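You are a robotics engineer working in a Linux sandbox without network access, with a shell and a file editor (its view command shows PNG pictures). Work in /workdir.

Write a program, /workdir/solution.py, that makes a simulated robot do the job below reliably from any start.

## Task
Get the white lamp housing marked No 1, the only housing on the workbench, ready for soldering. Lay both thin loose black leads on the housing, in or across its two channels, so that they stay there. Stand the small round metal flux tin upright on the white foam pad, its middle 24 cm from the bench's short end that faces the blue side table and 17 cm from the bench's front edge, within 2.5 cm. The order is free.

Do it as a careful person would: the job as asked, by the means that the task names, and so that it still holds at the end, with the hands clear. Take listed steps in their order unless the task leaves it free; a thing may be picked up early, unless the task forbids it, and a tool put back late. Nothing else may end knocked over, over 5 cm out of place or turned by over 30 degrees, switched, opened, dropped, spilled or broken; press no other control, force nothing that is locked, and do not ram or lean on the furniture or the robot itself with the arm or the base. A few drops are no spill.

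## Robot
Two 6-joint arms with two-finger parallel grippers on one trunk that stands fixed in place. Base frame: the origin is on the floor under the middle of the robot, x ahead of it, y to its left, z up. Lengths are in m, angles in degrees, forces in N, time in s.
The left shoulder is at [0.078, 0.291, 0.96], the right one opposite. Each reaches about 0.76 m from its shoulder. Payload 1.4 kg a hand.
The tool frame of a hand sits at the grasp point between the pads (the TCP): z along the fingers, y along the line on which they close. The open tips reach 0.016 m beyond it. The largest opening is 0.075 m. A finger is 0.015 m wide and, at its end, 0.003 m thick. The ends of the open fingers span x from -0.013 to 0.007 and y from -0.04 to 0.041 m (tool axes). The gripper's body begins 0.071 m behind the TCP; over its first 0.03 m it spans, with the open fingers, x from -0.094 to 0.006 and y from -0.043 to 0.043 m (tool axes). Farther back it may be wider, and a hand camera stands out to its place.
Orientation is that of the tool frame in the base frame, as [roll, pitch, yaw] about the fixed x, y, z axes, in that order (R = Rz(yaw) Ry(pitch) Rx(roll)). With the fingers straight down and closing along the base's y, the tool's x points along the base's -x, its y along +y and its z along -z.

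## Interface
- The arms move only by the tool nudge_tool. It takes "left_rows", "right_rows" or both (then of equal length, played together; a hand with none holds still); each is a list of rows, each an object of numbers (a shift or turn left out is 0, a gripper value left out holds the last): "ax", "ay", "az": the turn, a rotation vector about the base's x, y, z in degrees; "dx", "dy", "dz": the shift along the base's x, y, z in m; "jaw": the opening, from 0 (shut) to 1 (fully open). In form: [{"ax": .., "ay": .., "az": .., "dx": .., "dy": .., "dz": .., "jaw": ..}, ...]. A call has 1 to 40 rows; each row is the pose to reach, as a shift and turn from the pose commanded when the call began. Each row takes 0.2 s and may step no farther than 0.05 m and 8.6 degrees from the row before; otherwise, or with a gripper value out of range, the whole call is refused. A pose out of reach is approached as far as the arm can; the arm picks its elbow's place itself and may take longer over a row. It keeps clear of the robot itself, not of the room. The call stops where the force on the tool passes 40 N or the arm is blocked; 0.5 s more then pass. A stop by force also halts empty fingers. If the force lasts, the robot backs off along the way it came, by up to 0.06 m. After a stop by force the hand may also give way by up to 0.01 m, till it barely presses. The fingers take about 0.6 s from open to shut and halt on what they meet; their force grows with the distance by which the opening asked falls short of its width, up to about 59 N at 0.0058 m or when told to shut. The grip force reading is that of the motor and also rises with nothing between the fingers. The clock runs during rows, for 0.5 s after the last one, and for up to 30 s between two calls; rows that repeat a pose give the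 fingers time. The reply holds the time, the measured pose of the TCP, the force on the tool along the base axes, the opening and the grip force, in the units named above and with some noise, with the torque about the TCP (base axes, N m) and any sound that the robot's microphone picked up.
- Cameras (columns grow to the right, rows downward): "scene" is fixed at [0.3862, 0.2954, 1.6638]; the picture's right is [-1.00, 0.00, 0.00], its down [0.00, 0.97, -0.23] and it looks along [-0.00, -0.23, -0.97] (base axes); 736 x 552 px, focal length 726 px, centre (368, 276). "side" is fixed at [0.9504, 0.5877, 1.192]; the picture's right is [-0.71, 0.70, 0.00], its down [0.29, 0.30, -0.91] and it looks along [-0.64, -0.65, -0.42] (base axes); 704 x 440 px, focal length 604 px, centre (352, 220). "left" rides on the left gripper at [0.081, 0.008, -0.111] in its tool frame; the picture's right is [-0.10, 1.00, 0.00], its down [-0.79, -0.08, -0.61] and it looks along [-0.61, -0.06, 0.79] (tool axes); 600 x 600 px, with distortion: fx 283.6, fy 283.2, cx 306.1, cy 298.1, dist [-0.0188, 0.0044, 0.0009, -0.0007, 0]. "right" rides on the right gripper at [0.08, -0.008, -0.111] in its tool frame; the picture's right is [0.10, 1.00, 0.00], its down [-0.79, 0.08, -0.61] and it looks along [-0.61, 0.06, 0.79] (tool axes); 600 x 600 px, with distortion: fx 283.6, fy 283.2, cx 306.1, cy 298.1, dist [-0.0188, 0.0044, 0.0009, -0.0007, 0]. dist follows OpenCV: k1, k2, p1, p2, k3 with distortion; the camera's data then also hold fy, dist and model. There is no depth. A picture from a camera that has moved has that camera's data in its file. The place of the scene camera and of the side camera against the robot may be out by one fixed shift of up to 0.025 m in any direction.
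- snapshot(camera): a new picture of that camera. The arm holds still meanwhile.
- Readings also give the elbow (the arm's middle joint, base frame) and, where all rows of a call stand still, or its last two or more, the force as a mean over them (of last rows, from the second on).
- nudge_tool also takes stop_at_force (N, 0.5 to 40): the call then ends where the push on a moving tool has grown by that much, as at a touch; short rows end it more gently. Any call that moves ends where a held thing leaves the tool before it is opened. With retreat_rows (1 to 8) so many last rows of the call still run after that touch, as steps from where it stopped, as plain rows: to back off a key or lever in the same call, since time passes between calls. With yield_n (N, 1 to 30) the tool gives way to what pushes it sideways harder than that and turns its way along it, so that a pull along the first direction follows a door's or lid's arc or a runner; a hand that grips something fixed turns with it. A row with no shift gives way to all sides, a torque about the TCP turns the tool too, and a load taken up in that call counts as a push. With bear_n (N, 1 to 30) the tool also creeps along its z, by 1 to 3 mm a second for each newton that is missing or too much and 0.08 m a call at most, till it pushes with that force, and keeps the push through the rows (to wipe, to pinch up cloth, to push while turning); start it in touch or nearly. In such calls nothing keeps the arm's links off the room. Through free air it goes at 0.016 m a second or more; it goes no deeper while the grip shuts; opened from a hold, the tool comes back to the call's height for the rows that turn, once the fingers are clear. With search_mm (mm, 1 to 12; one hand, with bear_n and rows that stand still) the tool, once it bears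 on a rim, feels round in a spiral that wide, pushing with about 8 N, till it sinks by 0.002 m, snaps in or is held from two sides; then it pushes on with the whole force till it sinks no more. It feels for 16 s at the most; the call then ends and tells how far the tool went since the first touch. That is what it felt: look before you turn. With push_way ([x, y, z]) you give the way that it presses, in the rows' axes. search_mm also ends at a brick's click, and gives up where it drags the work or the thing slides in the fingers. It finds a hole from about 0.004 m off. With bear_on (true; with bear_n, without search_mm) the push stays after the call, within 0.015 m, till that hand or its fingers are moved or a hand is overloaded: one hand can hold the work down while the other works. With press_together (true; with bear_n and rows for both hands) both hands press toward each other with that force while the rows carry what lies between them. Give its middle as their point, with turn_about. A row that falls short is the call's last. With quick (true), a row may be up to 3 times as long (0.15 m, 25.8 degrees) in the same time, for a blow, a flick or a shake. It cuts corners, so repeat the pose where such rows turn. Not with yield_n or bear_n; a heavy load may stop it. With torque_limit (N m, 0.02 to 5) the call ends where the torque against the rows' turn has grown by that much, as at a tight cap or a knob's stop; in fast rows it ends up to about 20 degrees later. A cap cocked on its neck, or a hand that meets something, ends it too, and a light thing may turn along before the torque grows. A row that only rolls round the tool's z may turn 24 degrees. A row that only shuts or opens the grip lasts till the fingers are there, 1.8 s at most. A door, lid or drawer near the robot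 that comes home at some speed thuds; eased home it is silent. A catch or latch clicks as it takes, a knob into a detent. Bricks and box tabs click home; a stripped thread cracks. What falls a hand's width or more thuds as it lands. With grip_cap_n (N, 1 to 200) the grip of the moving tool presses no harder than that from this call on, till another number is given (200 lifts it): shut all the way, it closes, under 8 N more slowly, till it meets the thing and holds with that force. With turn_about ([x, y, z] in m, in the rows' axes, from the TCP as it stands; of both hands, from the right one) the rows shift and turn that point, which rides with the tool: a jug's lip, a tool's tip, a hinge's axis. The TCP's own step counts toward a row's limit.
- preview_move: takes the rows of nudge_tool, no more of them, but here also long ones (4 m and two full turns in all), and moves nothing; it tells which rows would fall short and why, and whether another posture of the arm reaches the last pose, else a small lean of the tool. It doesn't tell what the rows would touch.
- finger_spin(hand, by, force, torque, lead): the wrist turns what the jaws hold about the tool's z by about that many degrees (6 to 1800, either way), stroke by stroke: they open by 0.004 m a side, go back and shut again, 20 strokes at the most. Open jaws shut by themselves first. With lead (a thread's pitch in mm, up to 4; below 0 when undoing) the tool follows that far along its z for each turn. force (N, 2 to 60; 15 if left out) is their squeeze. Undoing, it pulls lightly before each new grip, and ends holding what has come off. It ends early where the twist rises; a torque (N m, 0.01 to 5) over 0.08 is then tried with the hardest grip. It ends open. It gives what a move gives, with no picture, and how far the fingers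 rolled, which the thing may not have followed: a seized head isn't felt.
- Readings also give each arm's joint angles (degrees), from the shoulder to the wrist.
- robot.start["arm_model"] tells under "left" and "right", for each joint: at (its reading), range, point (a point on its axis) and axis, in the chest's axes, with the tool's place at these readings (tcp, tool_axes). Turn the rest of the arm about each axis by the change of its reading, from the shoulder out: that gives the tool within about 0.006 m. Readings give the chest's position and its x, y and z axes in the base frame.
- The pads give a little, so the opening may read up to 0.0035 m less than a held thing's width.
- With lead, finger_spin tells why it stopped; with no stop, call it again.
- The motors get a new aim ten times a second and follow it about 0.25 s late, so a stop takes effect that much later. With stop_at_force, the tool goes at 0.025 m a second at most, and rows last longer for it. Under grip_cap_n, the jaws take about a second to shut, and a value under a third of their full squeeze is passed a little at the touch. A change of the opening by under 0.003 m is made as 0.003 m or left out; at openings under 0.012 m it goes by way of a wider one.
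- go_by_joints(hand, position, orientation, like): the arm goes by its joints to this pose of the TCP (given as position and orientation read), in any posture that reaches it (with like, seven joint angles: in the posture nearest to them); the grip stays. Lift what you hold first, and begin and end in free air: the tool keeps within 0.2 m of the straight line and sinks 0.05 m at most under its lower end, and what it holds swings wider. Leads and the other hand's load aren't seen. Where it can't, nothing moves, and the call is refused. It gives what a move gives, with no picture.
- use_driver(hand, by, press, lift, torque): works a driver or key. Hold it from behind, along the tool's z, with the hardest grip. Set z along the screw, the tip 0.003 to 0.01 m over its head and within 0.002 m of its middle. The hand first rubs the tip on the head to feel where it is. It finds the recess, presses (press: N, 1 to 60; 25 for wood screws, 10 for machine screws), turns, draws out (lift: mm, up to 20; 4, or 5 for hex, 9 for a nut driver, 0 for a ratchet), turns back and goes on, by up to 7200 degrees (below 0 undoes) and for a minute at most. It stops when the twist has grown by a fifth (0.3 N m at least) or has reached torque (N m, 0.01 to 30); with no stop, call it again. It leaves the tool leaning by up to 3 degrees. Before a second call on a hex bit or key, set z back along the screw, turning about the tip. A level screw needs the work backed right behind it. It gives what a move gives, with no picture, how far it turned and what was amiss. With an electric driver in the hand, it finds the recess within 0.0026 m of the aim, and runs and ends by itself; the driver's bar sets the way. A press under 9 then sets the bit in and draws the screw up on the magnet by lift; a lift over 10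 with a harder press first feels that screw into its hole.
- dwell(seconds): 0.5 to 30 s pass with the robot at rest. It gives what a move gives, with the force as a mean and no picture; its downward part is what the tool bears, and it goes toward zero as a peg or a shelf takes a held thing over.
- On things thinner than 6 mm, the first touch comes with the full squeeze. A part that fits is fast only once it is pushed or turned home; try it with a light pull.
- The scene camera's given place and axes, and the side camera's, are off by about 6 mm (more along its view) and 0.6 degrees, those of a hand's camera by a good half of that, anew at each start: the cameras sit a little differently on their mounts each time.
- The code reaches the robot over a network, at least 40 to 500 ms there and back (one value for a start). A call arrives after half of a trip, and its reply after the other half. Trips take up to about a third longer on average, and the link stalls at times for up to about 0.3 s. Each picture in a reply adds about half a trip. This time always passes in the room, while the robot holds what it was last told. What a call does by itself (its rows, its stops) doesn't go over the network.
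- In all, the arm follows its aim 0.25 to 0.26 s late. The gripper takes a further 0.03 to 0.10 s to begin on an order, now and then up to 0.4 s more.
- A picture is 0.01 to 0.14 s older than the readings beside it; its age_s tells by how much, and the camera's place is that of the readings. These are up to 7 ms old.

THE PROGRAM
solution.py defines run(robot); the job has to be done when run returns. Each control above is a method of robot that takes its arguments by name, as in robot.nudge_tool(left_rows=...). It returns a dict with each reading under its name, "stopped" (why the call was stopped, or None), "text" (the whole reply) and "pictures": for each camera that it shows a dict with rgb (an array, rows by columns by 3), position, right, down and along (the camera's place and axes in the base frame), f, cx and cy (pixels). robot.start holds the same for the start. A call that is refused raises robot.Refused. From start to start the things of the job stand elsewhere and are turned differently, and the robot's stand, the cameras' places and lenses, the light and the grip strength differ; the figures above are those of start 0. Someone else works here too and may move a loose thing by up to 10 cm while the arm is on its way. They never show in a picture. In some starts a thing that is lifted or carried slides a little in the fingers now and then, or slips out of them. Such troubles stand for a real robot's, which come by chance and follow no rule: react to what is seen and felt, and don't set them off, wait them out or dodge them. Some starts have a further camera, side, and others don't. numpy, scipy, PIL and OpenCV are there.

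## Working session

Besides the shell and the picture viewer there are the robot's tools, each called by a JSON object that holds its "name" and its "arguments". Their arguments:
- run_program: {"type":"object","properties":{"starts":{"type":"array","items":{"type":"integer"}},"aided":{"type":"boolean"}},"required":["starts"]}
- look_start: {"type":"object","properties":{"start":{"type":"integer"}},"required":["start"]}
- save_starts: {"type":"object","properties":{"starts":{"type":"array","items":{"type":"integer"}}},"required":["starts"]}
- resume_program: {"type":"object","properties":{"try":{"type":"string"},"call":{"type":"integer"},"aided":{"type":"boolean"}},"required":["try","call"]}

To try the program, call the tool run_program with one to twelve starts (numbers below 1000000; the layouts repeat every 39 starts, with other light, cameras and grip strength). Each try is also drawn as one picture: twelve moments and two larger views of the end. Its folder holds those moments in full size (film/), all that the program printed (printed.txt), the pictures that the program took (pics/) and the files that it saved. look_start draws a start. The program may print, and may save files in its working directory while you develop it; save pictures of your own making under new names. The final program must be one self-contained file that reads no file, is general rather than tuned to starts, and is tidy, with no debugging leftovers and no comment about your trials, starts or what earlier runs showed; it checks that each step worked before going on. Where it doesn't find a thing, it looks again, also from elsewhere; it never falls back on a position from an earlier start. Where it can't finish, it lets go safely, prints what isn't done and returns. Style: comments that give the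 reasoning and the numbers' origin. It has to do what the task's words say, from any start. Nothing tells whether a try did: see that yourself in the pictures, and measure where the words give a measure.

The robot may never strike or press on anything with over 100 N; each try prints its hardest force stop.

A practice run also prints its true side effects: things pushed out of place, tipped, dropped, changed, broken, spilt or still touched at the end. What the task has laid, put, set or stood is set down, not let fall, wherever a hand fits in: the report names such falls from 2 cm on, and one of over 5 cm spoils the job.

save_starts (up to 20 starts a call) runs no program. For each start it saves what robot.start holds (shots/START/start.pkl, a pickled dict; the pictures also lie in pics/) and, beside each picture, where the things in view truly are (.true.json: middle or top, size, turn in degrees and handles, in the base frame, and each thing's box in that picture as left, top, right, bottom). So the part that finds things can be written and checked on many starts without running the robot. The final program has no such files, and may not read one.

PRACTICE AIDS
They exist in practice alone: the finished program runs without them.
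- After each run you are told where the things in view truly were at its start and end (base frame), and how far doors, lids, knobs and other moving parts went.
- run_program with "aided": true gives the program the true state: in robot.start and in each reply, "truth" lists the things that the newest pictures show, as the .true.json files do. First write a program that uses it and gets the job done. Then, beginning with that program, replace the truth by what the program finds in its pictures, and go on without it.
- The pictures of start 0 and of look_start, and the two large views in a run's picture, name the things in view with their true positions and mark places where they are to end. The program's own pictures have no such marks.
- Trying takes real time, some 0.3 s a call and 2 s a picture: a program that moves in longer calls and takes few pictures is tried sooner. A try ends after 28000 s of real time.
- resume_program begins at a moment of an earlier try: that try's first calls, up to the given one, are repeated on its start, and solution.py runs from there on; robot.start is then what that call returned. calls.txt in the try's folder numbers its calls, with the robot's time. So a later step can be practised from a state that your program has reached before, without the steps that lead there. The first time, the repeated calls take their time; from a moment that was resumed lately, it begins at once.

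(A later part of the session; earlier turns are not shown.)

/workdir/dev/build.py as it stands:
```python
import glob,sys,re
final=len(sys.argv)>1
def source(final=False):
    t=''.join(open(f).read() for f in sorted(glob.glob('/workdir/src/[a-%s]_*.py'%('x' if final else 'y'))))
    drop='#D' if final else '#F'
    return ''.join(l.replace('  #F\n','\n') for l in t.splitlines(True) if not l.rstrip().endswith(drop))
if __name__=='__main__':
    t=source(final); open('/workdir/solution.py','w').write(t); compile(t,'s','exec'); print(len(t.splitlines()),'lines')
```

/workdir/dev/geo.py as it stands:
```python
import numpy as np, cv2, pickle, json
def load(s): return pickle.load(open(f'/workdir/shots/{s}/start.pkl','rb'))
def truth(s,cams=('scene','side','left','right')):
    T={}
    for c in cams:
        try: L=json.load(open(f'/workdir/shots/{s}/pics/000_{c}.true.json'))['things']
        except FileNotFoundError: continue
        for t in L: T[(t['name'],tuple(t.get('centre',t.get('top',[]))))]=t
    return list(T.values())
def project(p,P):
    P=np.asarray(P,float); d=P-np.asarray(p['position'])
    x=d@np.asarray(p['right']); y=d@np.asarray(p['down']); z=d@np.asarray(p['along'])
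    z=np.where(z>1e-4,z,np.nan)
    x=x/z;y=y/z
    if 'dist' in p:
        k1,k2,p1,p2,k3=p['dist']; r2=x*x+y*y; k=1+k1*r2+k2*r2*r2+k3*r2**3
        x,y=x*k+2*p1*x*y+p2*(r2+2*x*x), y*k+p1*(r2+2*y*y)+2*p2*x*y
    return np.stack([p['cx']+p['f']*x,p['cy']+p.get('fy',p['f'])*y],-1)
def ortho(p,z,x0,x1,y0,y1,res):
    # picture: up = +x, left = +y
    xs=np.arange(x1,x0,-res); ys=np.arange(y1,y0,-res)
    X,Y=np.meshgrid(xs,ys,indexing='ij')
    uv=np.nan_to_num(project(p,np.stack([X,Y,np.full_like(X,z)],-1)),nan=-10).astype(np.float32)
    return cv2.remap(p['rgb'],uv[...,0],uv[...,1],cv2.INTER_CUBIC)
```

```bash
cd /workdir; cat src/g_job.py
```

```text
# ---------------------------------------------------------------------------------------------------------------------
# The job
# ---------------------------------------------------------------------------------------------------------------------

class Survey:
    """What is where on the bench, gathered from one view or more. Leads are laid (as the task asks) or loose."""

    def __init__(self, bench=None):
        self.bench = bench
        self.view = self.housing = self.stand = self.tin = None
        self.cable, self.loose, self.laid = np.zeros((0, 3)), [], []

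    def missing(self):
        found = {"the bench's corner": self.bench, "the housing": self.housing, "the iron's stand": self.stand,
                 "the tin": self.tin, "a lead": True if len(self.loose + self.laid) >= 2 else None}
        return [name for name, thing in found.items() if thing is None]

    def read(self, view, before=None):
        """Look in this view for whatever is still missing; before is the survey from before any work."""
        if self.housing is not None and not self.align(view):
            return
        self.view, self.bench = self.view or view, self.bench or find_bench(view)
        if self.housing is None:
            pose = find_housing(view)
            if pose is not None:
                self.housing = np.r_[raised(view, pose[:3], HOUSING_Z), pose[3:]]
        if self.stand is None and self.bench:
            self.stand = find_stand(view, self.bench)
        if not len(self.cable):
            cable = find_cable(view)
            self.cable = raised(view, cable, np.where(self.on_plate(cable, 0.02), PLATE_Z + 0.006, LEAD_Z))
        if self.tin is None:
            self.tin = find_tin(view, WORK_AREA, self.rim_height)
        if self.bench and self.housing is not None and len(self.loose + self.laid) < 2:
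            self.read_leads(view, before)

    def align(self, view):
        """Move a further view's camera so that it shows the housing where the first view did."""
        pose = sight_housing(view, self.housing)
        if pose is not None:
            level = Rotation.from_euler("xy", pose[4:], degrees=True).as_matrix()
            view.position, view.axes = self.housing[:3] + (view.position - pose[:3]) @ level, view.axes @ level
        return pose is not None

    def top_chart(self, view):
        return Chart(view, LAID_Z, [self.housing[:2] - 0.13, self.housing[:2] + 0.13])

    def leads_on_housing(self, view):
        """Dark lines that cross the housing at 35 degrees or more, which its own long edges don't.

        The search keeps inside the gaskets' short ends, and farther inside in a further view, which is slanted and
        shows the channels' end walls as lines. Over the dark channels a lead hardly stands out, so less cover is asked.
        """
        chart = self.top_chart(view)
        band = within(self.housing, np.array([GASKET[0] - (0.005 if view is self.view else 0.017), 0.09]), chart.xy)
        lines = find_leads(chart, dark_lines(chart) * band, dark_lines(chart, 0.25) * band,
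                           self.housing[3] + np.arange(35, 146, 5), 0.6)
        return [line for line in lines if within(self.housing, FLANGE, line.mean(0), -0.012)]

    def leads_come_since(self, view, before):
        """Lines that the same camera didn't show before: a fallen lead stands out so even on a dark or busy ground."""
        if not (before and before.housing is not None and np.allclose(view.position, before.view.position)):
            return []
        chart = Chart(view, LEAD_Z)
        fresh = new_lines(chart, Chart(before.view, LEAD_Z)) * on_bench(self.bench, chart.xy, -0.06)
        # Once the housing has shifted by about a millimetre (250 square mm of outline), its own edges are new lines.
        top = raised(view, at_height(chart.xy, LEAD_Z), HOUSING_Z)
        then, now = (within(pose, FLANGE, top, 0.004) for pose in (before.housing, self.housing))
        if (then != now).sum() > 250:
            fresh = np.where(then | now, fresh.clip(max=0.3), fresh)
        D('  moved', (then != now).sum())  #D
        return find_leads(chart, fresh, fresh, cover=0.6, shortest=0.05)

    def leads_on_pad(self, view):
        """Dark lines on the bench, but not those of the housing, the stand, the cardboard or the tools off the pad."""
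        chart = Chart(view, LEAD_Z)
        solid = sum(view.outline(np.vstack([points for _, points in parts]))
                    for parts in (self.housing_parts(), self.stand_parts()[:-1]) if parts)
        clear = cv2.dilate(lookup(solid, view.project(at_height(chart.xy, LEAD_Z))), chart.disc(0.004)) == 0
        clear &= on_bench(self.bench, chart.xy, 0.012)  # inside the lip
        tone = chart.tone(chart.matt)
        clear &= cv2.blur(tone[..., 0] - tone[..., 2], (25, 25)) < 0.42  # less brown than cardboard
        # The pad reaches some 22 cm from the tin's goal, and someone may move a lead 10 cm farther.
        clear &= np.linalg.norm(chart.xy - self.goal(), axis=-1) < 0.32
        return find_leads(chart, dark_lines(chart) * clear, dark_lines(chart, 0.25) * clear)

    def read_leads(self, view, before):
        """Gather the three searches; a line within 3 pixels of another for 40 % of its length is the same lead."""
        upper, leads = self.leads_on_housing(view), []
        lower = self.leads_come_since(view, before) + self.leads_on_pad(view)
        for line in upper + sorted(lower, key=len, reverse=True):
            pixels = view.project(line)
            if all(np.percentile(cKDTree(view.project(other)).query(pixels)[0], 40) > 3 for other in leads):
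                leads.append(self.drape(view, line))
        laid = [line for line in leads if self.spans(line)]
        self.laid = max(self.laid, laid[:2], key=len)
        loose = max(self.loose, [line for line in leads if not self.spans(line)], key=len)
        self.loose = loose[:3] if len(self.laid) < 2 else []

    def drape(self, view, line):
        """A traced line at its true heights: on the pad, the plate or the housing, or sloping down from that."""
        top = raised(view, line, LAID_Z)
        over, chart = within(self.housing, FLANGE, top, -0.002), self.top_chart(view)
        height = LEAD_Z + (PLATE_Z - PAD_Z) * self.on_plate(raised(view, line, PLATE_Z))
        if over.sum() > 2 and chart.at(dark_lines(chart, 0.25), top[None, over]).mean() > 0.4:
            height = np.maximum(height, LAID_Z - 0.5 * cKDTree(top[over]).query(top)[0])  # the housing's height in 0.1
        return raised(view, line, height)

    def spans(self, line):
        """Whether a lead reaches past the middles of both channels, with its own middle well on the housing."""
        across = (line - self.housing[:3]) @ heading(self.housing[3] + 90)
        crossing = line[np.abs(across).argmin()]
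        short, long = sorted((-across.min(), across.max()))
        return short > 0.025 and long - short < 0.07 and within(self.housing, FLANGE, crossing, -0.014)

    def on_plate(self, xy, margin=0.0):
        return np.zeros(xy.shape[:-1], bool) if self.stand is None else within(self.stand, PLATE, xy, margin)

    def rim_height(self, xy):
        """A tin that reaches a centimetre onto the plate is lifted by it."""
        return (PLATE_Z if self.on_plate(xy, TIN_RADIUS - 0.01) else PAD_Z) + TIN_HEIGHT

    def goal(self):
        corner, inward, along = self.bench
        return corner + GOAL_FROM_FRONT * inward + GOAL_FROM_END * along

    def tin_stands(self):
        return bool(self.bench) and self.tin is not None and np.linalg.norm(self.tin[:2] - self.goal()) < GOAL_SLACK

    def housing_parts(self):
        body = box(np.r_[-FLANGE, BENCH_Z - HOUSING_Z], np.r_[FLANGE, 0.0], 0.006)
        return [] if self.housing is None else [(0.0, placed(body, self.housing[None])[0])]

    def stand_parts(self):
        parts = [(0.0, box(np.r_[-PLATE, BENCH_Z], np.r_[PLATE, PLATE_Z], 0.006))]
        parts += [(radius, polyline(rod)) for radius, rod in STAND_RODS]
        return [] if self.stand is None else [(radius, placed(points, self.stand[None])[0]) for radius, points in parts]

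    def obstacles(self, but=None):
        """All that has been found, but for the thing that is to be moved."""
        parts = [(0.003, self.cable)] + self.housing_parts() + self.stand_parts()
        if self.tin is not None and self.tin is not but:
            parts.append((0.0, tin_points(self.tin)))
        return Obstacles(parts + [(0.004, line) for line in self.loose + self.laid if line is not but])

    def snags(self, but):
        """Points of all that may lie over a lead on the bench: the cable, the flange and the other lead."""
        flange = placed(box(np.r_[-FLANGE - 0.005, 0.0], np.r_[FLANGE + 0.005, 0.0], 0.006), self.housing[None])[0]
        return np.vstack([self.cable, flange] + [line for line in self.loose + self.laid if line is not but])

    def roofs(self, hand):
        """What may hide a tin within 8 cm of the housing: its top and the leads, a little oversize, as a hand sees them."""
        pose = sight_housing(hand.view(), self.housing) if within(self.housing, FLANGE, self.tin, 0.08) else None
        top = placed(box(np.r_[-FLANGE - 0.003, -0.003], np.r_[FLANGE + 0.003, 0.0], 0.1), self.housing[None])[0]
        leads = [np.vstack([line + way for way in 0.009 * heading(np.arange(0, 360, 60))]) for line in self.laid]
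        return [] if pose is None else [placed(points - self.housing[:3], pose[None])[0] for points in [top] + leads]

    def spots(self):
        """Places on the pad round the tin's goal, at the height of its rim, the nearest first."""
        steps = np.arange(-0.15, 0.151, 0.03)
        grid = options(steps, steps, [0.0]).T
        spots = at_height(self.goal(), PAD_Z + TIN_HEIGHT) + grid[np.argsort(np.linalg.norm(grid, axis=1))]
        return spots[on_bench(self.bench, spots, 0.08)]  # half a lead from the edges


class Job:
    """The steps of the work. seen is the newest survey, first the first one, and shift the fixed cameras' error."""

    def __init__(self, robot):
        self.robot = robot
        self.hands = Hand(robot, "left"), Hand(robot, "right")
        self.shift = np.zeros(3)
        self.seen, self.first = Survey(), None

    def park(self):
        for hand in self.hands:
            if not hand.parked():
                travel(hand, hand.rest, self.seen.obstacles())

    def fixed_view(self, camera):
        return View(self.robot.snapshot(camera=camera)["pictures"][camera], self.shift)

    def views(self):
        """The bench as the scene camera sees it, and then from elsewhere for as long as more is asked for."""
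        self.park()
        if not D.blind:  #D
         yield self.fixed_view("scene")  #D
        yield self.fixed_view("scene")  #F
        if "side" in self.robot.start["pictures"]:
            yield self.fixed_view("side")
        # Each hand looks over its half from 20 cm above the bench, which clears all on it; shut fingers hide least.
        for hand, y in zip(self.hands, (0.17, -0.08)):
            for lean in (0.0, 25.0):
                go(hand, np.array([0.42, y, BENCH_Z + 0.20]), attitude(0.0, lean), self.seen.obstacles(), jaw=0.01)
                yield hand.view()
            self.park()
        if not D.blind:  #D
         yield self.fixed_view("scene")  #D
        yield self.fixed_view("scene")  #F

    def survey(self):
        """Find everything anew; only the bench is taken to have stayed where it was."""
        seen = Survey(self.seen.bench)
        for view in self.views():
            seen.read(view, self.first)
            D('survey missing', seen.missing()) if seen.missing() else 0  #D
            if not seen.missing():
                break
        self.seen, self.first = seen, self.first or seen
        self.park()
        D('survey housing', seen.housing, 'tin', seen.tin, 'goal', seen.bench and seen.goal(), 'loose', [l.mean(0) for l in seen.loose], 'laid', [l.mean(0) for l in seen.laid])  #D

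    def housing_offset(self, hand):
        """How far from its surveyed place a hand above the housing finds it, or None.

        The housing is level, so the tilt in which it appears is the hand's own, and is turned out about the tip.
        """
        pose = sight_housing(hand.view(), self.seen.housing)
        if pose is None:
            return None
        level = Rotation.from_euler("xy", pose[4:], degrees=True).as_matrix()
        return hand.tip + (pose[:3] - hand.tip) @ level - self.seen.housing[:3]

    def calibrate(self):
        """Tie each hand's camera to its fingers, and the scene camera, which may be 25 mm out, to the left arm."""
        shots = [(View(self.robot.start["pictures"][hand.name]), hand.tip, hand.R) for hand in self.hands]
        self.park()
        for hand, shot in zip(self.hands, shots):
            hand.calibrate([shot, (hand.view(), hand.tip, hand.R)])
            D('mount', hand.name, hand.mount)  #D
        hand = self.hands[0]
        for _ in range(3):
            pose = find_housing(self.fixed_view("scene"))
            if pose is None:
                continue
            # The housing's size in the picture gives the camera's height; the hand's look at it gives the rest.
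            self.shift[2] += HOUSING_Z - pose[2]
            self.seen.housing = np.r_[pose[:2], HOUSING_Z, pose[3:]]
            reach = pose[:2] - hand.chain.points[0, :2]
            lean = np.interp(np.linalg.norm(reach), [0.43, 0.60], [15, 40])  # farther out, leaning spares the elbow
            go(hand, at_height(pose, HOUSING_Z + 0.09), attitude(bearing(reach) + 20, lean), self.seen.obstacles(),
               jaw=0.01)
            offset = self.housing_offset(hand)
            self.park()
            # The offset is the cameras' only if nobody has moved the housing meanwhile.
            again = find_housing(self.fixed_view("scene"))
            if offset is not None and again is not None and np.linalg.norm((again - pose)[:2]) < 0.008:
                self.shift[:2] += offset[:2]
                hand.correct(0.7 * offset[2] * UP)  # a height from one picture is rough, so it isn't trusted in full
                D('shift', self.shift, 'seen', offset + self.seen.housing[:3])  #D
                return

    def choose_lead(self):
        """The hand, lead and grasp to go on with. The lead nearer the housing goes first, to clear the other's way."""
        def doubt(line):
            """Of more lines than there are leads, the short ones and those pinched in vain are the likely fakes."""
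            failures = sum(cKDTree(line).query(tip)[0] < 0.012 for hand in self.hands for tip, _ in hand.tried)
            return 0.025 * failures - np.linalg.norm(line[-1] - line[0])

        plans = filter(None, (lead_plan(self.hands, line, self.seen) for line in sorted(self.seen.loose, key=doubt)))
        best = min(itertools.islice(plans, 2 - len(self.seen.laid)), default=None,
                   key=lambda plan: plan[0] + 25 * np.linalg.norm(plan[3] - self.seen.housing[:3]))
        if best is None:
            raise Setback("no hand can get at a lead")
        D('lead plan', best[0], best[1].name, best[3], D.yl(best[4]), best[5])  #D
        return best[1:]

    def pick_lead(self, hand, line, tip, R, opening, end):
        """Pinch a lead, lift it above the housing's level and check where along it the fingers are."""
        obstacles, surveyed = self.seen.obstacles(line), (line, tip)
        go(hand, tip + 0.065 * UP, R, obstacles, jaw=opening)
        # Two looks on the way down: a wide one that has to find the lead, and a close one that may refine it.
        top = placed(box(np.r_[-FLANGE, -0.002], np.r_[FLANGE, 0.0], 0.1), self.seen.housing[None])[0]
        for aside, lengthwise, height in ((0.04, 0.03, 0.024), (0.012, 0.01, 0.013)):
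            view = hand.view()
            if line[:, 2].max() < HOUSING_Z:
                view.hidden += view.outline(top)  # its gaskets look like leads
            shift = track_lead(view, line, tip + (LEAD_Z - PAD_Z) * UP, aside, lengthwise)
            D.draw(view, 'trk')  #D
            if shift is not None:
                tip, line, top = tip + shift, line + shift, top + shift
            elif aside > 0.02:
                raise Setback("the lead isn't where it was")
            hand.move(tip + height * UP, R, pace=0.012)
        # The lead is thinner than the arm's error in height, so the fingertips go down till they meet the ground.
        hand.touch_down(tip[2] - 0.02)
        hand.pinch("a lead", held_lead(R, end), R)
        # Just off the pad, it slides out from under the cable without taking that along.
        way = way_out(hand, *surveyed, R, self.seen)
        hand.move(hand.tip + 0.014 * UP, pace=0.01)
        if way.any():
            hand.move(hand.tip + way, pace=0.008)
        hand.move(at_height(hand.tip, max(hand.tip[2], HOUSING_Z + 0.04)))
        # Without a sight of its end, the planned hold is trusted only if the survey saw the whole lead.
        view = hand.view()
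        found = held_end(view, hand.tip, end)
        D.draw(view, 'end')  #D
        D('  held end', 0 if found is None else np.linalg.norm(found - hand.tip), found is not None, 'planned', np.linalg.norm(end))  #D
        if found is not None:
            end = found - hand.tip
            hand.load = held_lead(R, end)
        elif abs(np.linalg.norm(line[-1] - line[0]) - LEAD_LENGTH) > 0.022:
            raise Setback("it isn't clear where the lead is held")
        if not layable(end):
            raise Setback("the lead is held too near its end")

    def lay_lead(self):
        """Take one lead to the housing and let go of it once it rests there."""
        hand, line, tip, R, opening, end = self.choose_lead()
        hand.tried.append((tip, R))
        self.pick_lead(hand, line, tip, R, opening, end)
        obstacles = self.seen.obstacles(line)
        cost, tip, R = lead_place(hand, R, hand.load, self.seen.housing, self.seen.laid, obstacles)
        D('place plan', cost, tip, D.yl(R))  #D
        if cost > 5 + 1.5 * len(hand.tried):  # a new pinch is better than a poor lay, but less so with each failure
            raise Setback("the lead can't be laid well as it is held")
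        D.drop(hand, 'lead', tip + 0.04 * UP, R, obstacles)  #D
        go(hand, tip + 0.04 * UP, R, obstacles)
        offset = self.housing_offset(hand)
        D('  offset', offset)  #D
        if offset is None or np.linalg.norm(offset) > 0.025:  # more than an arm is out
            raise Setback("the housing isn't where it was")
        hand.move(tip + offset + 0.015 * UP, R, pace=0.012)
        if not hand.touch_down(tip[2] + offset[2] - 0.02):
            raise Setback("the lead didn't come to rest on the housing")
        hand.release(0.016)  # clear of this lead, and short of the other
        hand.tried.pop()

    def choose_pinch(self, obstacles):
        """Straight to the goal if a hand can; otherwise to a free spot at least 4 cm nearer, for the other hand."""
        rim, goal = self.seen.tin, at_height(self.seen.goal(), PAD_Z + TIN_HEIGHT)
        spots = self.seen.spots()
        room = obstacles.tree.query(at_height(spots, PAD_Z + 0.01))[0] - TIN_RADIUS
        nearer = np.linalg.norm(spots - goal, axis=1) < np.linalg.norm(rim - goal) - 0.04
        for choices in ([goal], spots[nearer & (room > 0.025)]):
            plans = [(*tin_plan(hand, rim, choices, self.seen.housing, obstacles), hand) for hand in self.hands]
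            best = min(plans, key=lambda plan: plan[0])
            if np.isfinite(best[0]):
                D('tin plan', best[0], best[5].name, best[1], D.yl(best[2]), best[3], D.yl(best[4]))  #D
                return best[1:]
        raise Setback("no hand can get at the tin")

    def move_tin(self):
        """Take the tin to its goal, or toward it, and let go of it once it stands."""
        rim = self.seen.tin
        obstacles = self.seen.obstacles(rim)
        side, R, spot, turned, hand = self.choose_pinch(obstacles)
        back, tip = -np.cross(R[:, 1], UP), wall_point(rim, R, side)
        hand.tried.append((tip, R))
        # The hand comes from above the stand's bracket and a little from behind, and looks at three heights. Each look
        # narrows the search; one that is all but level with the rim shows too little to fit.
        go(hand, tip + 0.115 * UP + 0.02 * back, R, obstacles, jaw=PINCH_OPENING)
        pose, roofs = None, self.seen.roofs(hand)
        for spread, standoff in ((0.012, 0.06 * UP + 0.01 * back), (0.005, 0.024 * UP), (0.003, 0.0)):
            view = hand.view()
            view.hidden += sum(view.outline(roof) for roof in roofs)
            if pose is None:
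                pose, value = sight_tin(view, rim)
            elif (eye := seen_from(view, pose))[2] > 0.1 * np.linalg.norm(eye):
                pose, value = fit_tin(view, pose, [spread] * 3 + [0, 3, 3])
            D('  tin fit', pose, value)  #D
            if value < FAIR_FIT or np.linalg.norm(pose[:3] - rim) > 4 * spread:
                raise Setback("the tin isn't where it was")
            rim, tip = pose[:3], placed(wall_point(np.zeros(3), R, side)[None], pose[None])[0, 0]
            hand.move(tip + standoff, R, pace=0.01)
        D('  at depth', hand.tip - tip)  #D
        D.peek(hand)  #D
        # The offset between this hand and the survey holds for the goal too.
        obstacles.shift = rim - self.seen.tin
        end = wall_point(spot + obstacles.shift, turned, side)
        hand.pinch("the tin's wall", (tin_points(rim) - tip) @ R, R)
        # Up till it clears the cable, then back as well, out from under the bracket. The flange is lower than that.
        way = way_clear(hand, self.seen.tin, R, self.seen, obstacles)
        if way.any():
            hand.move(hand.tip + 0.011 * UP, pace=0.008)
            hand.move(hand.tip + way, pace=0.008)
        hand.move(hand.tip + 0.018 * UP, pace=0.008)
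        hand.move(hand.tip + 0.014 * UP + 0.018 * back, pace=0.008)
        D.peek(hand)  #D
        D.drop(hand, 'tin', end + 0.025 * UP, turned, obstacles)  #D
        go(hand, end + 0.025 * UP, turned, obstacles, in_lane=True)
        if not hand.touch_down(end[2] - 0.025):
            raise Setback("the tin didn't come to rest on the pad")
        hand.release(PINCH_OPENING)
        hand.tried.pop()

    def withdraw(self, hand):
        """Set down what the hand holds on a free part of the pad, or else where it is; let go and come up."""
        if hand.load is not None:
            obstacles = self.seen.obstacles()
            place = refuge(hand, self.seen.spots(), obstacles)
            if place:
                with contextlib.suppress(Setback):
                    go(hand, place[0] + 0.025 * UP, place[1], obstacles)
            with contextlib.suppress(Setback):
                hand.touch_down(PAD_Z - 0.02)
        if not hand.parked():
            hand.load = None
            for _ in range(2):
                with contextlib.suppress(Setback):
                    hand.release(max(hand.opening, PINCH_OPENING))
                    return

    def attempt(self, step):
        """Run a step and tell whether it came to its end; after a setback the hands are left empty and clear."""
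        try:
            step()
            return True
        except Setback as why:
            print("Setback:", why)
            D('SETBACK', why)  #D
            for hand in self.hands:
                self.withdraw(hand)
            return False

    def work(self):
        """Survey and move one thing, till a survey shows nothing more that can be done."""
        self.attempt(self.calibrate)
        # Two leads and the tin's two stages, with room for several setbacks each; None is a survey that broke off.
        tries = {self.lay_lead: 9, self.move_tin: 7, None: 3}
        while True:
            surveyed, seen = self.attempt(self.survey), self.seen
            if not surveyed:
                step = None
            elif seen.loose and tries[self.lay_lead]:
                step = self.lay_lead
            elif seen.stand is not None and seen.tin is not None and not seen.tin_stands():
                step = self.move_tin
            else:
                break
            if not tries[step]:
                break
            tries[step] -= 1
            if step:
                self.attempt(step)
        self.attempt(self.park)
        self.report()

    def report(self):
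        seen = self.seen
        undone = [f"{name} wasn't found" for name in seen.missing()]
        if len(seen.laid) < 2:
            undone.append(f"{len(seen.laid)} of the 2 leads are seen on the housing")
        if not seen.tin_stands():
            undone.append("the tin isn't seen at its place on the pad")
        if undone:
            print("Not done:", "; ".join(undone))
        else:
            print("Done: both leads lie on the housing and the tin stands at its place.")


def run(robot):
    robot = D.begin(robot)  #D
    Job(robot).work()
```

View /workdir/view/a.png

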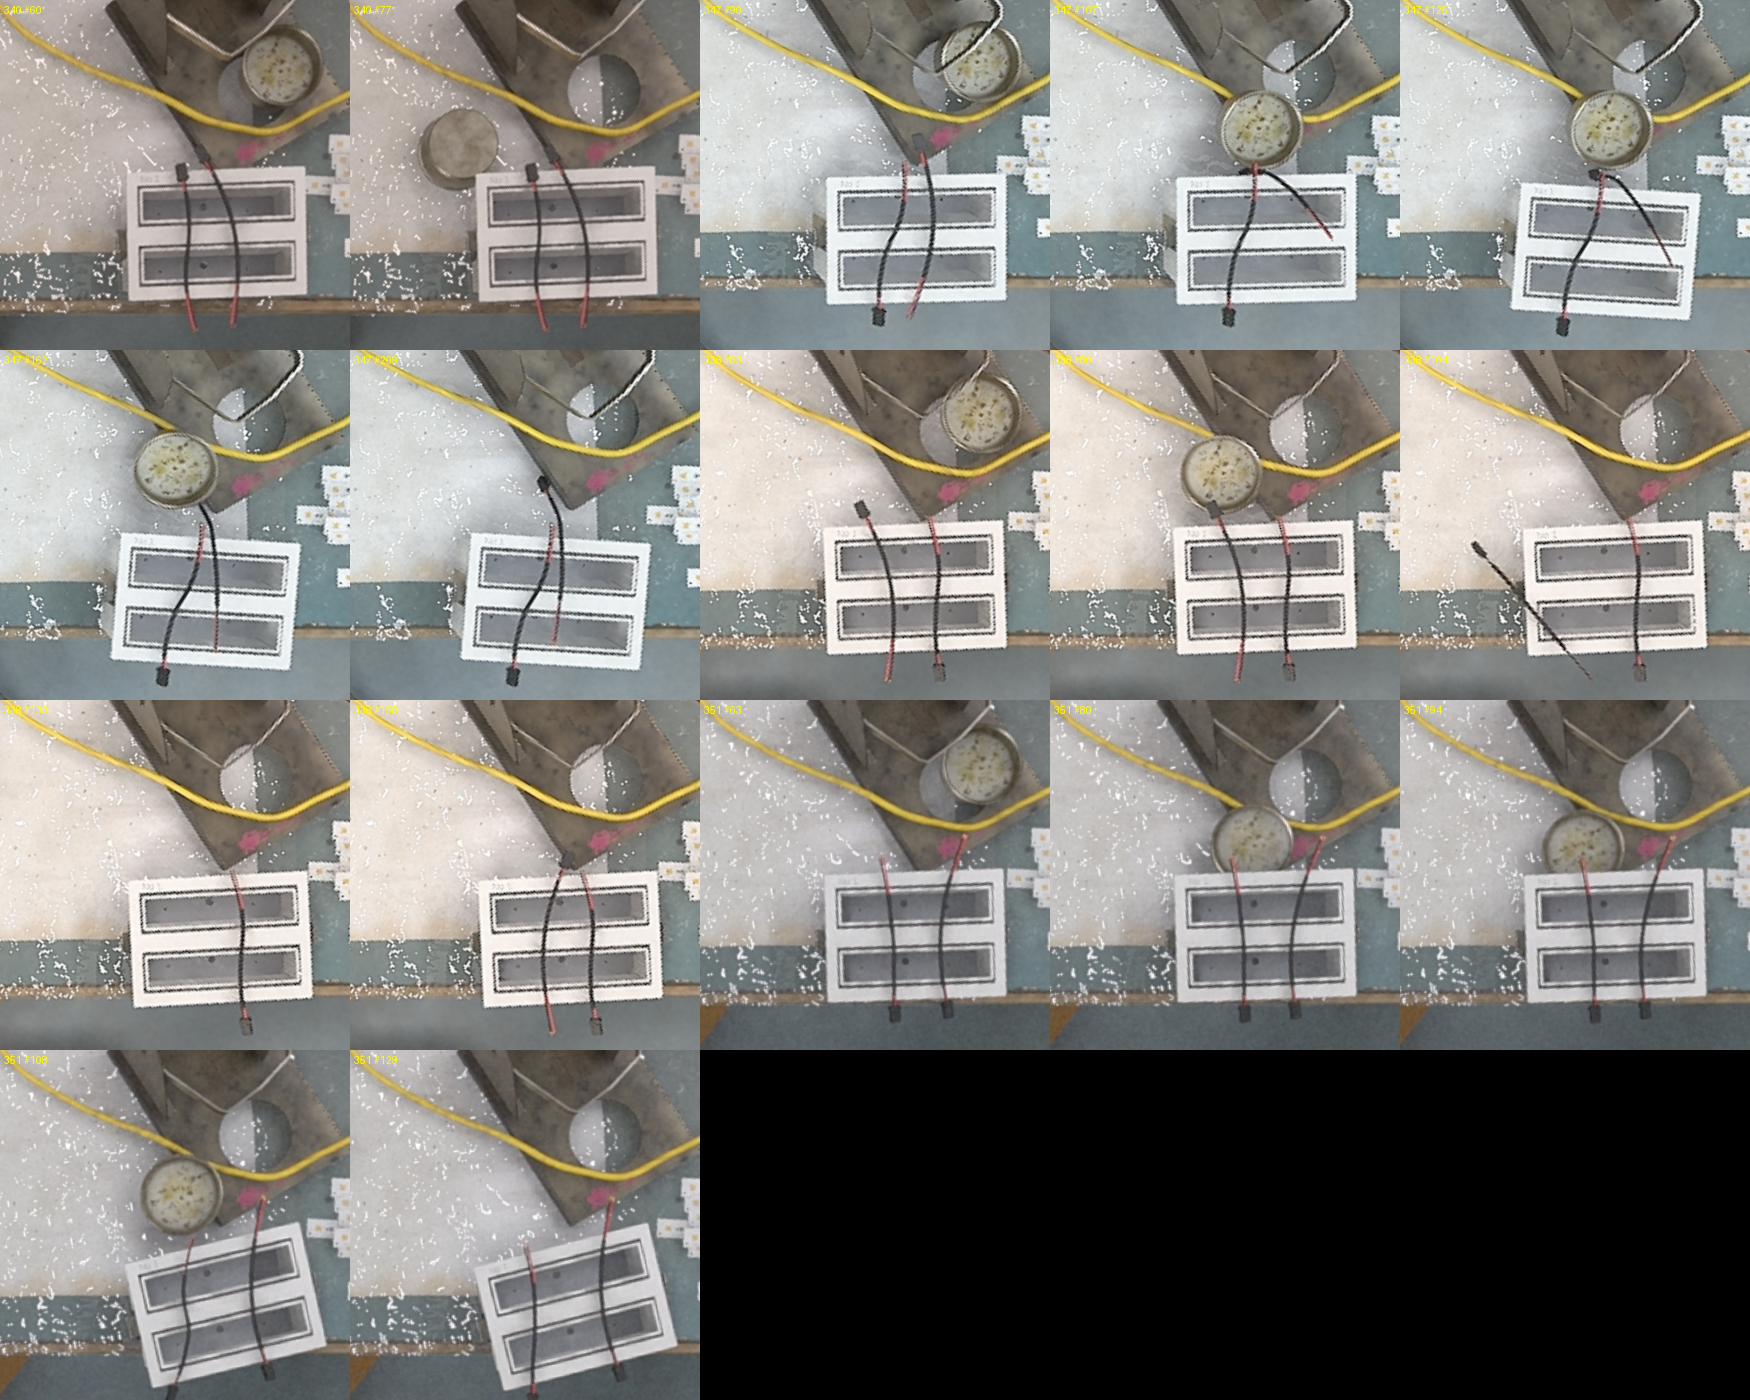

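```bash
cd /workdir; cat dev/resurvey.py; cat dev/lib.py; cat dev/sub.py; ls runs | tail -60
```

```text
# usage: resurvey.py RUNGLOB [draw indices] : redo the surveys of recorded runs
from replay import *
ims=[]
for d in sorted(sum([glob.glob('/workdir/runs/'+g) for g in sys.argv[1].split(',')],[])):
    run=d.split('/')[-1]
    L=open(d+'/log.txt').read().splitlines(); sh=vec([l for l in L if l.startswith('shift')][0])
    gs=[g for n,cam,g,h,l in shots(run) if cam=='scene'][2:]
    first=None; bench=None; out=[]
    for k,g in enumerate(gs):
        v=S.View(g(),sh); s=S.Survey(bench); t0=time.time(); s.read(v,first); first=first or s; bench=s.bench
        out.append(f'{len(s.laid)}+{len(s.loose)}'+''.join('(%.0f,z%.0f)'%(1000*np.linalg.norm(l[-1]-l[0]),1000*(l[:,2].max()-.766)) for l in s.loose)+('' if s.tin is not None else ' NOTIN'))
        if len(sys.argv)>2 and (sys.argv[2]=='all' or str(k) in sys.argv[2].split(',')):
            im=cv2.resize(g8(v.rgb,0.7),None,fx=2,fy=2,interpolation=cv2.INTER_CUBIC)
            for ls,c in ((s.laid,(0,255,0)),(s.loose,(255,0,0))):
                for l in ls:
                    for p in v.project(l[::3]): cv2.circle(im,tuple(np.int32(2*p+0.5)),1,c,-1)
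            c=np.int32(2*v.project(s.housing[:3]+[0.04,0.06,0])); im=np.pad(im,((250,250),(250,250),(0,0)))
            cv2.putText(im,f'{run[9:]}:{k}',(c[0]+10,c[1]+25),0,0.7,(255,255,0),2)
            ims.append(Image.fromarray(im[c[1]:c[1]+500,c[0]:c[0]+500]))
    print(run,*out,'%.1fs'%(time.time()-t0),flush=True)
if ims: mont(ims,min(4,len(ims)),'/workdir/view/a.png',w=400)
import glob,sys,types,pickle,json,time
import numpy as np, cv2
sys.path.insert(0,'/workdir/dev')
from geo import load,truth
from mont import mont
from PIL import Image
np.set_printoptions(precision=3,suppress=True,linewidth=200)
from build import source
open('/tmp/sol_dev.py','w').write(source()); sys.path.insert(0,'/tmp')
import sol_dev as S
def pic(path):
    j=json.load(open(path[:-4]+'.json')); j['rgb']=np.array(Image.open(path).convert('RGB')); return j
def off(s):
    h=[t for t in truth(s%39 if s>39 else s) if t['name']=='lamp housing'][0]['centre']; return np.round(np.array(h[:2])-[.444,-.05],2)
def g8(x,g=0.8): return (255*np.clip(x/255.,0,1)**g).astype(np.uint8)
def sub(p,*pairs):
    p='/workdir/src/'+p; t=open(p).read()
    for a,b in zip(pairs[::2],pairs[1::2]):
        assert t.count(a)==1,(p,a,t.count(a)); t=t.replace(a,b)
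    open(p,'w').write(t)
027_start312
027_start313
027_start314
027_start315
027_start316
027_start317
027_start318
027_start319
027_start320
027_start321
027_start322
027_start323
028_start324
028_start325
028_start326
028_start327
028_start328
028_start329
028_start330
028_start331
028_start332
028_start333
028_start334
028_start335
029_start324
030_start336
030_start337
030_start338
030_start339
030_start340
030_start341
030_start342
030_start343
030_start344
030_start345
030_start346
030_start347
031_start348
031_start349
031_start350
031_start351
031_start352
031_start353
031_start354
031_start355
031_start356
031_start357
031_start358
031_start359
032_start354
033_start354
034_start354
035_start337
035_start338
035_start340
035_start341
035_start346
035_start347
035_start351
035_start354
```

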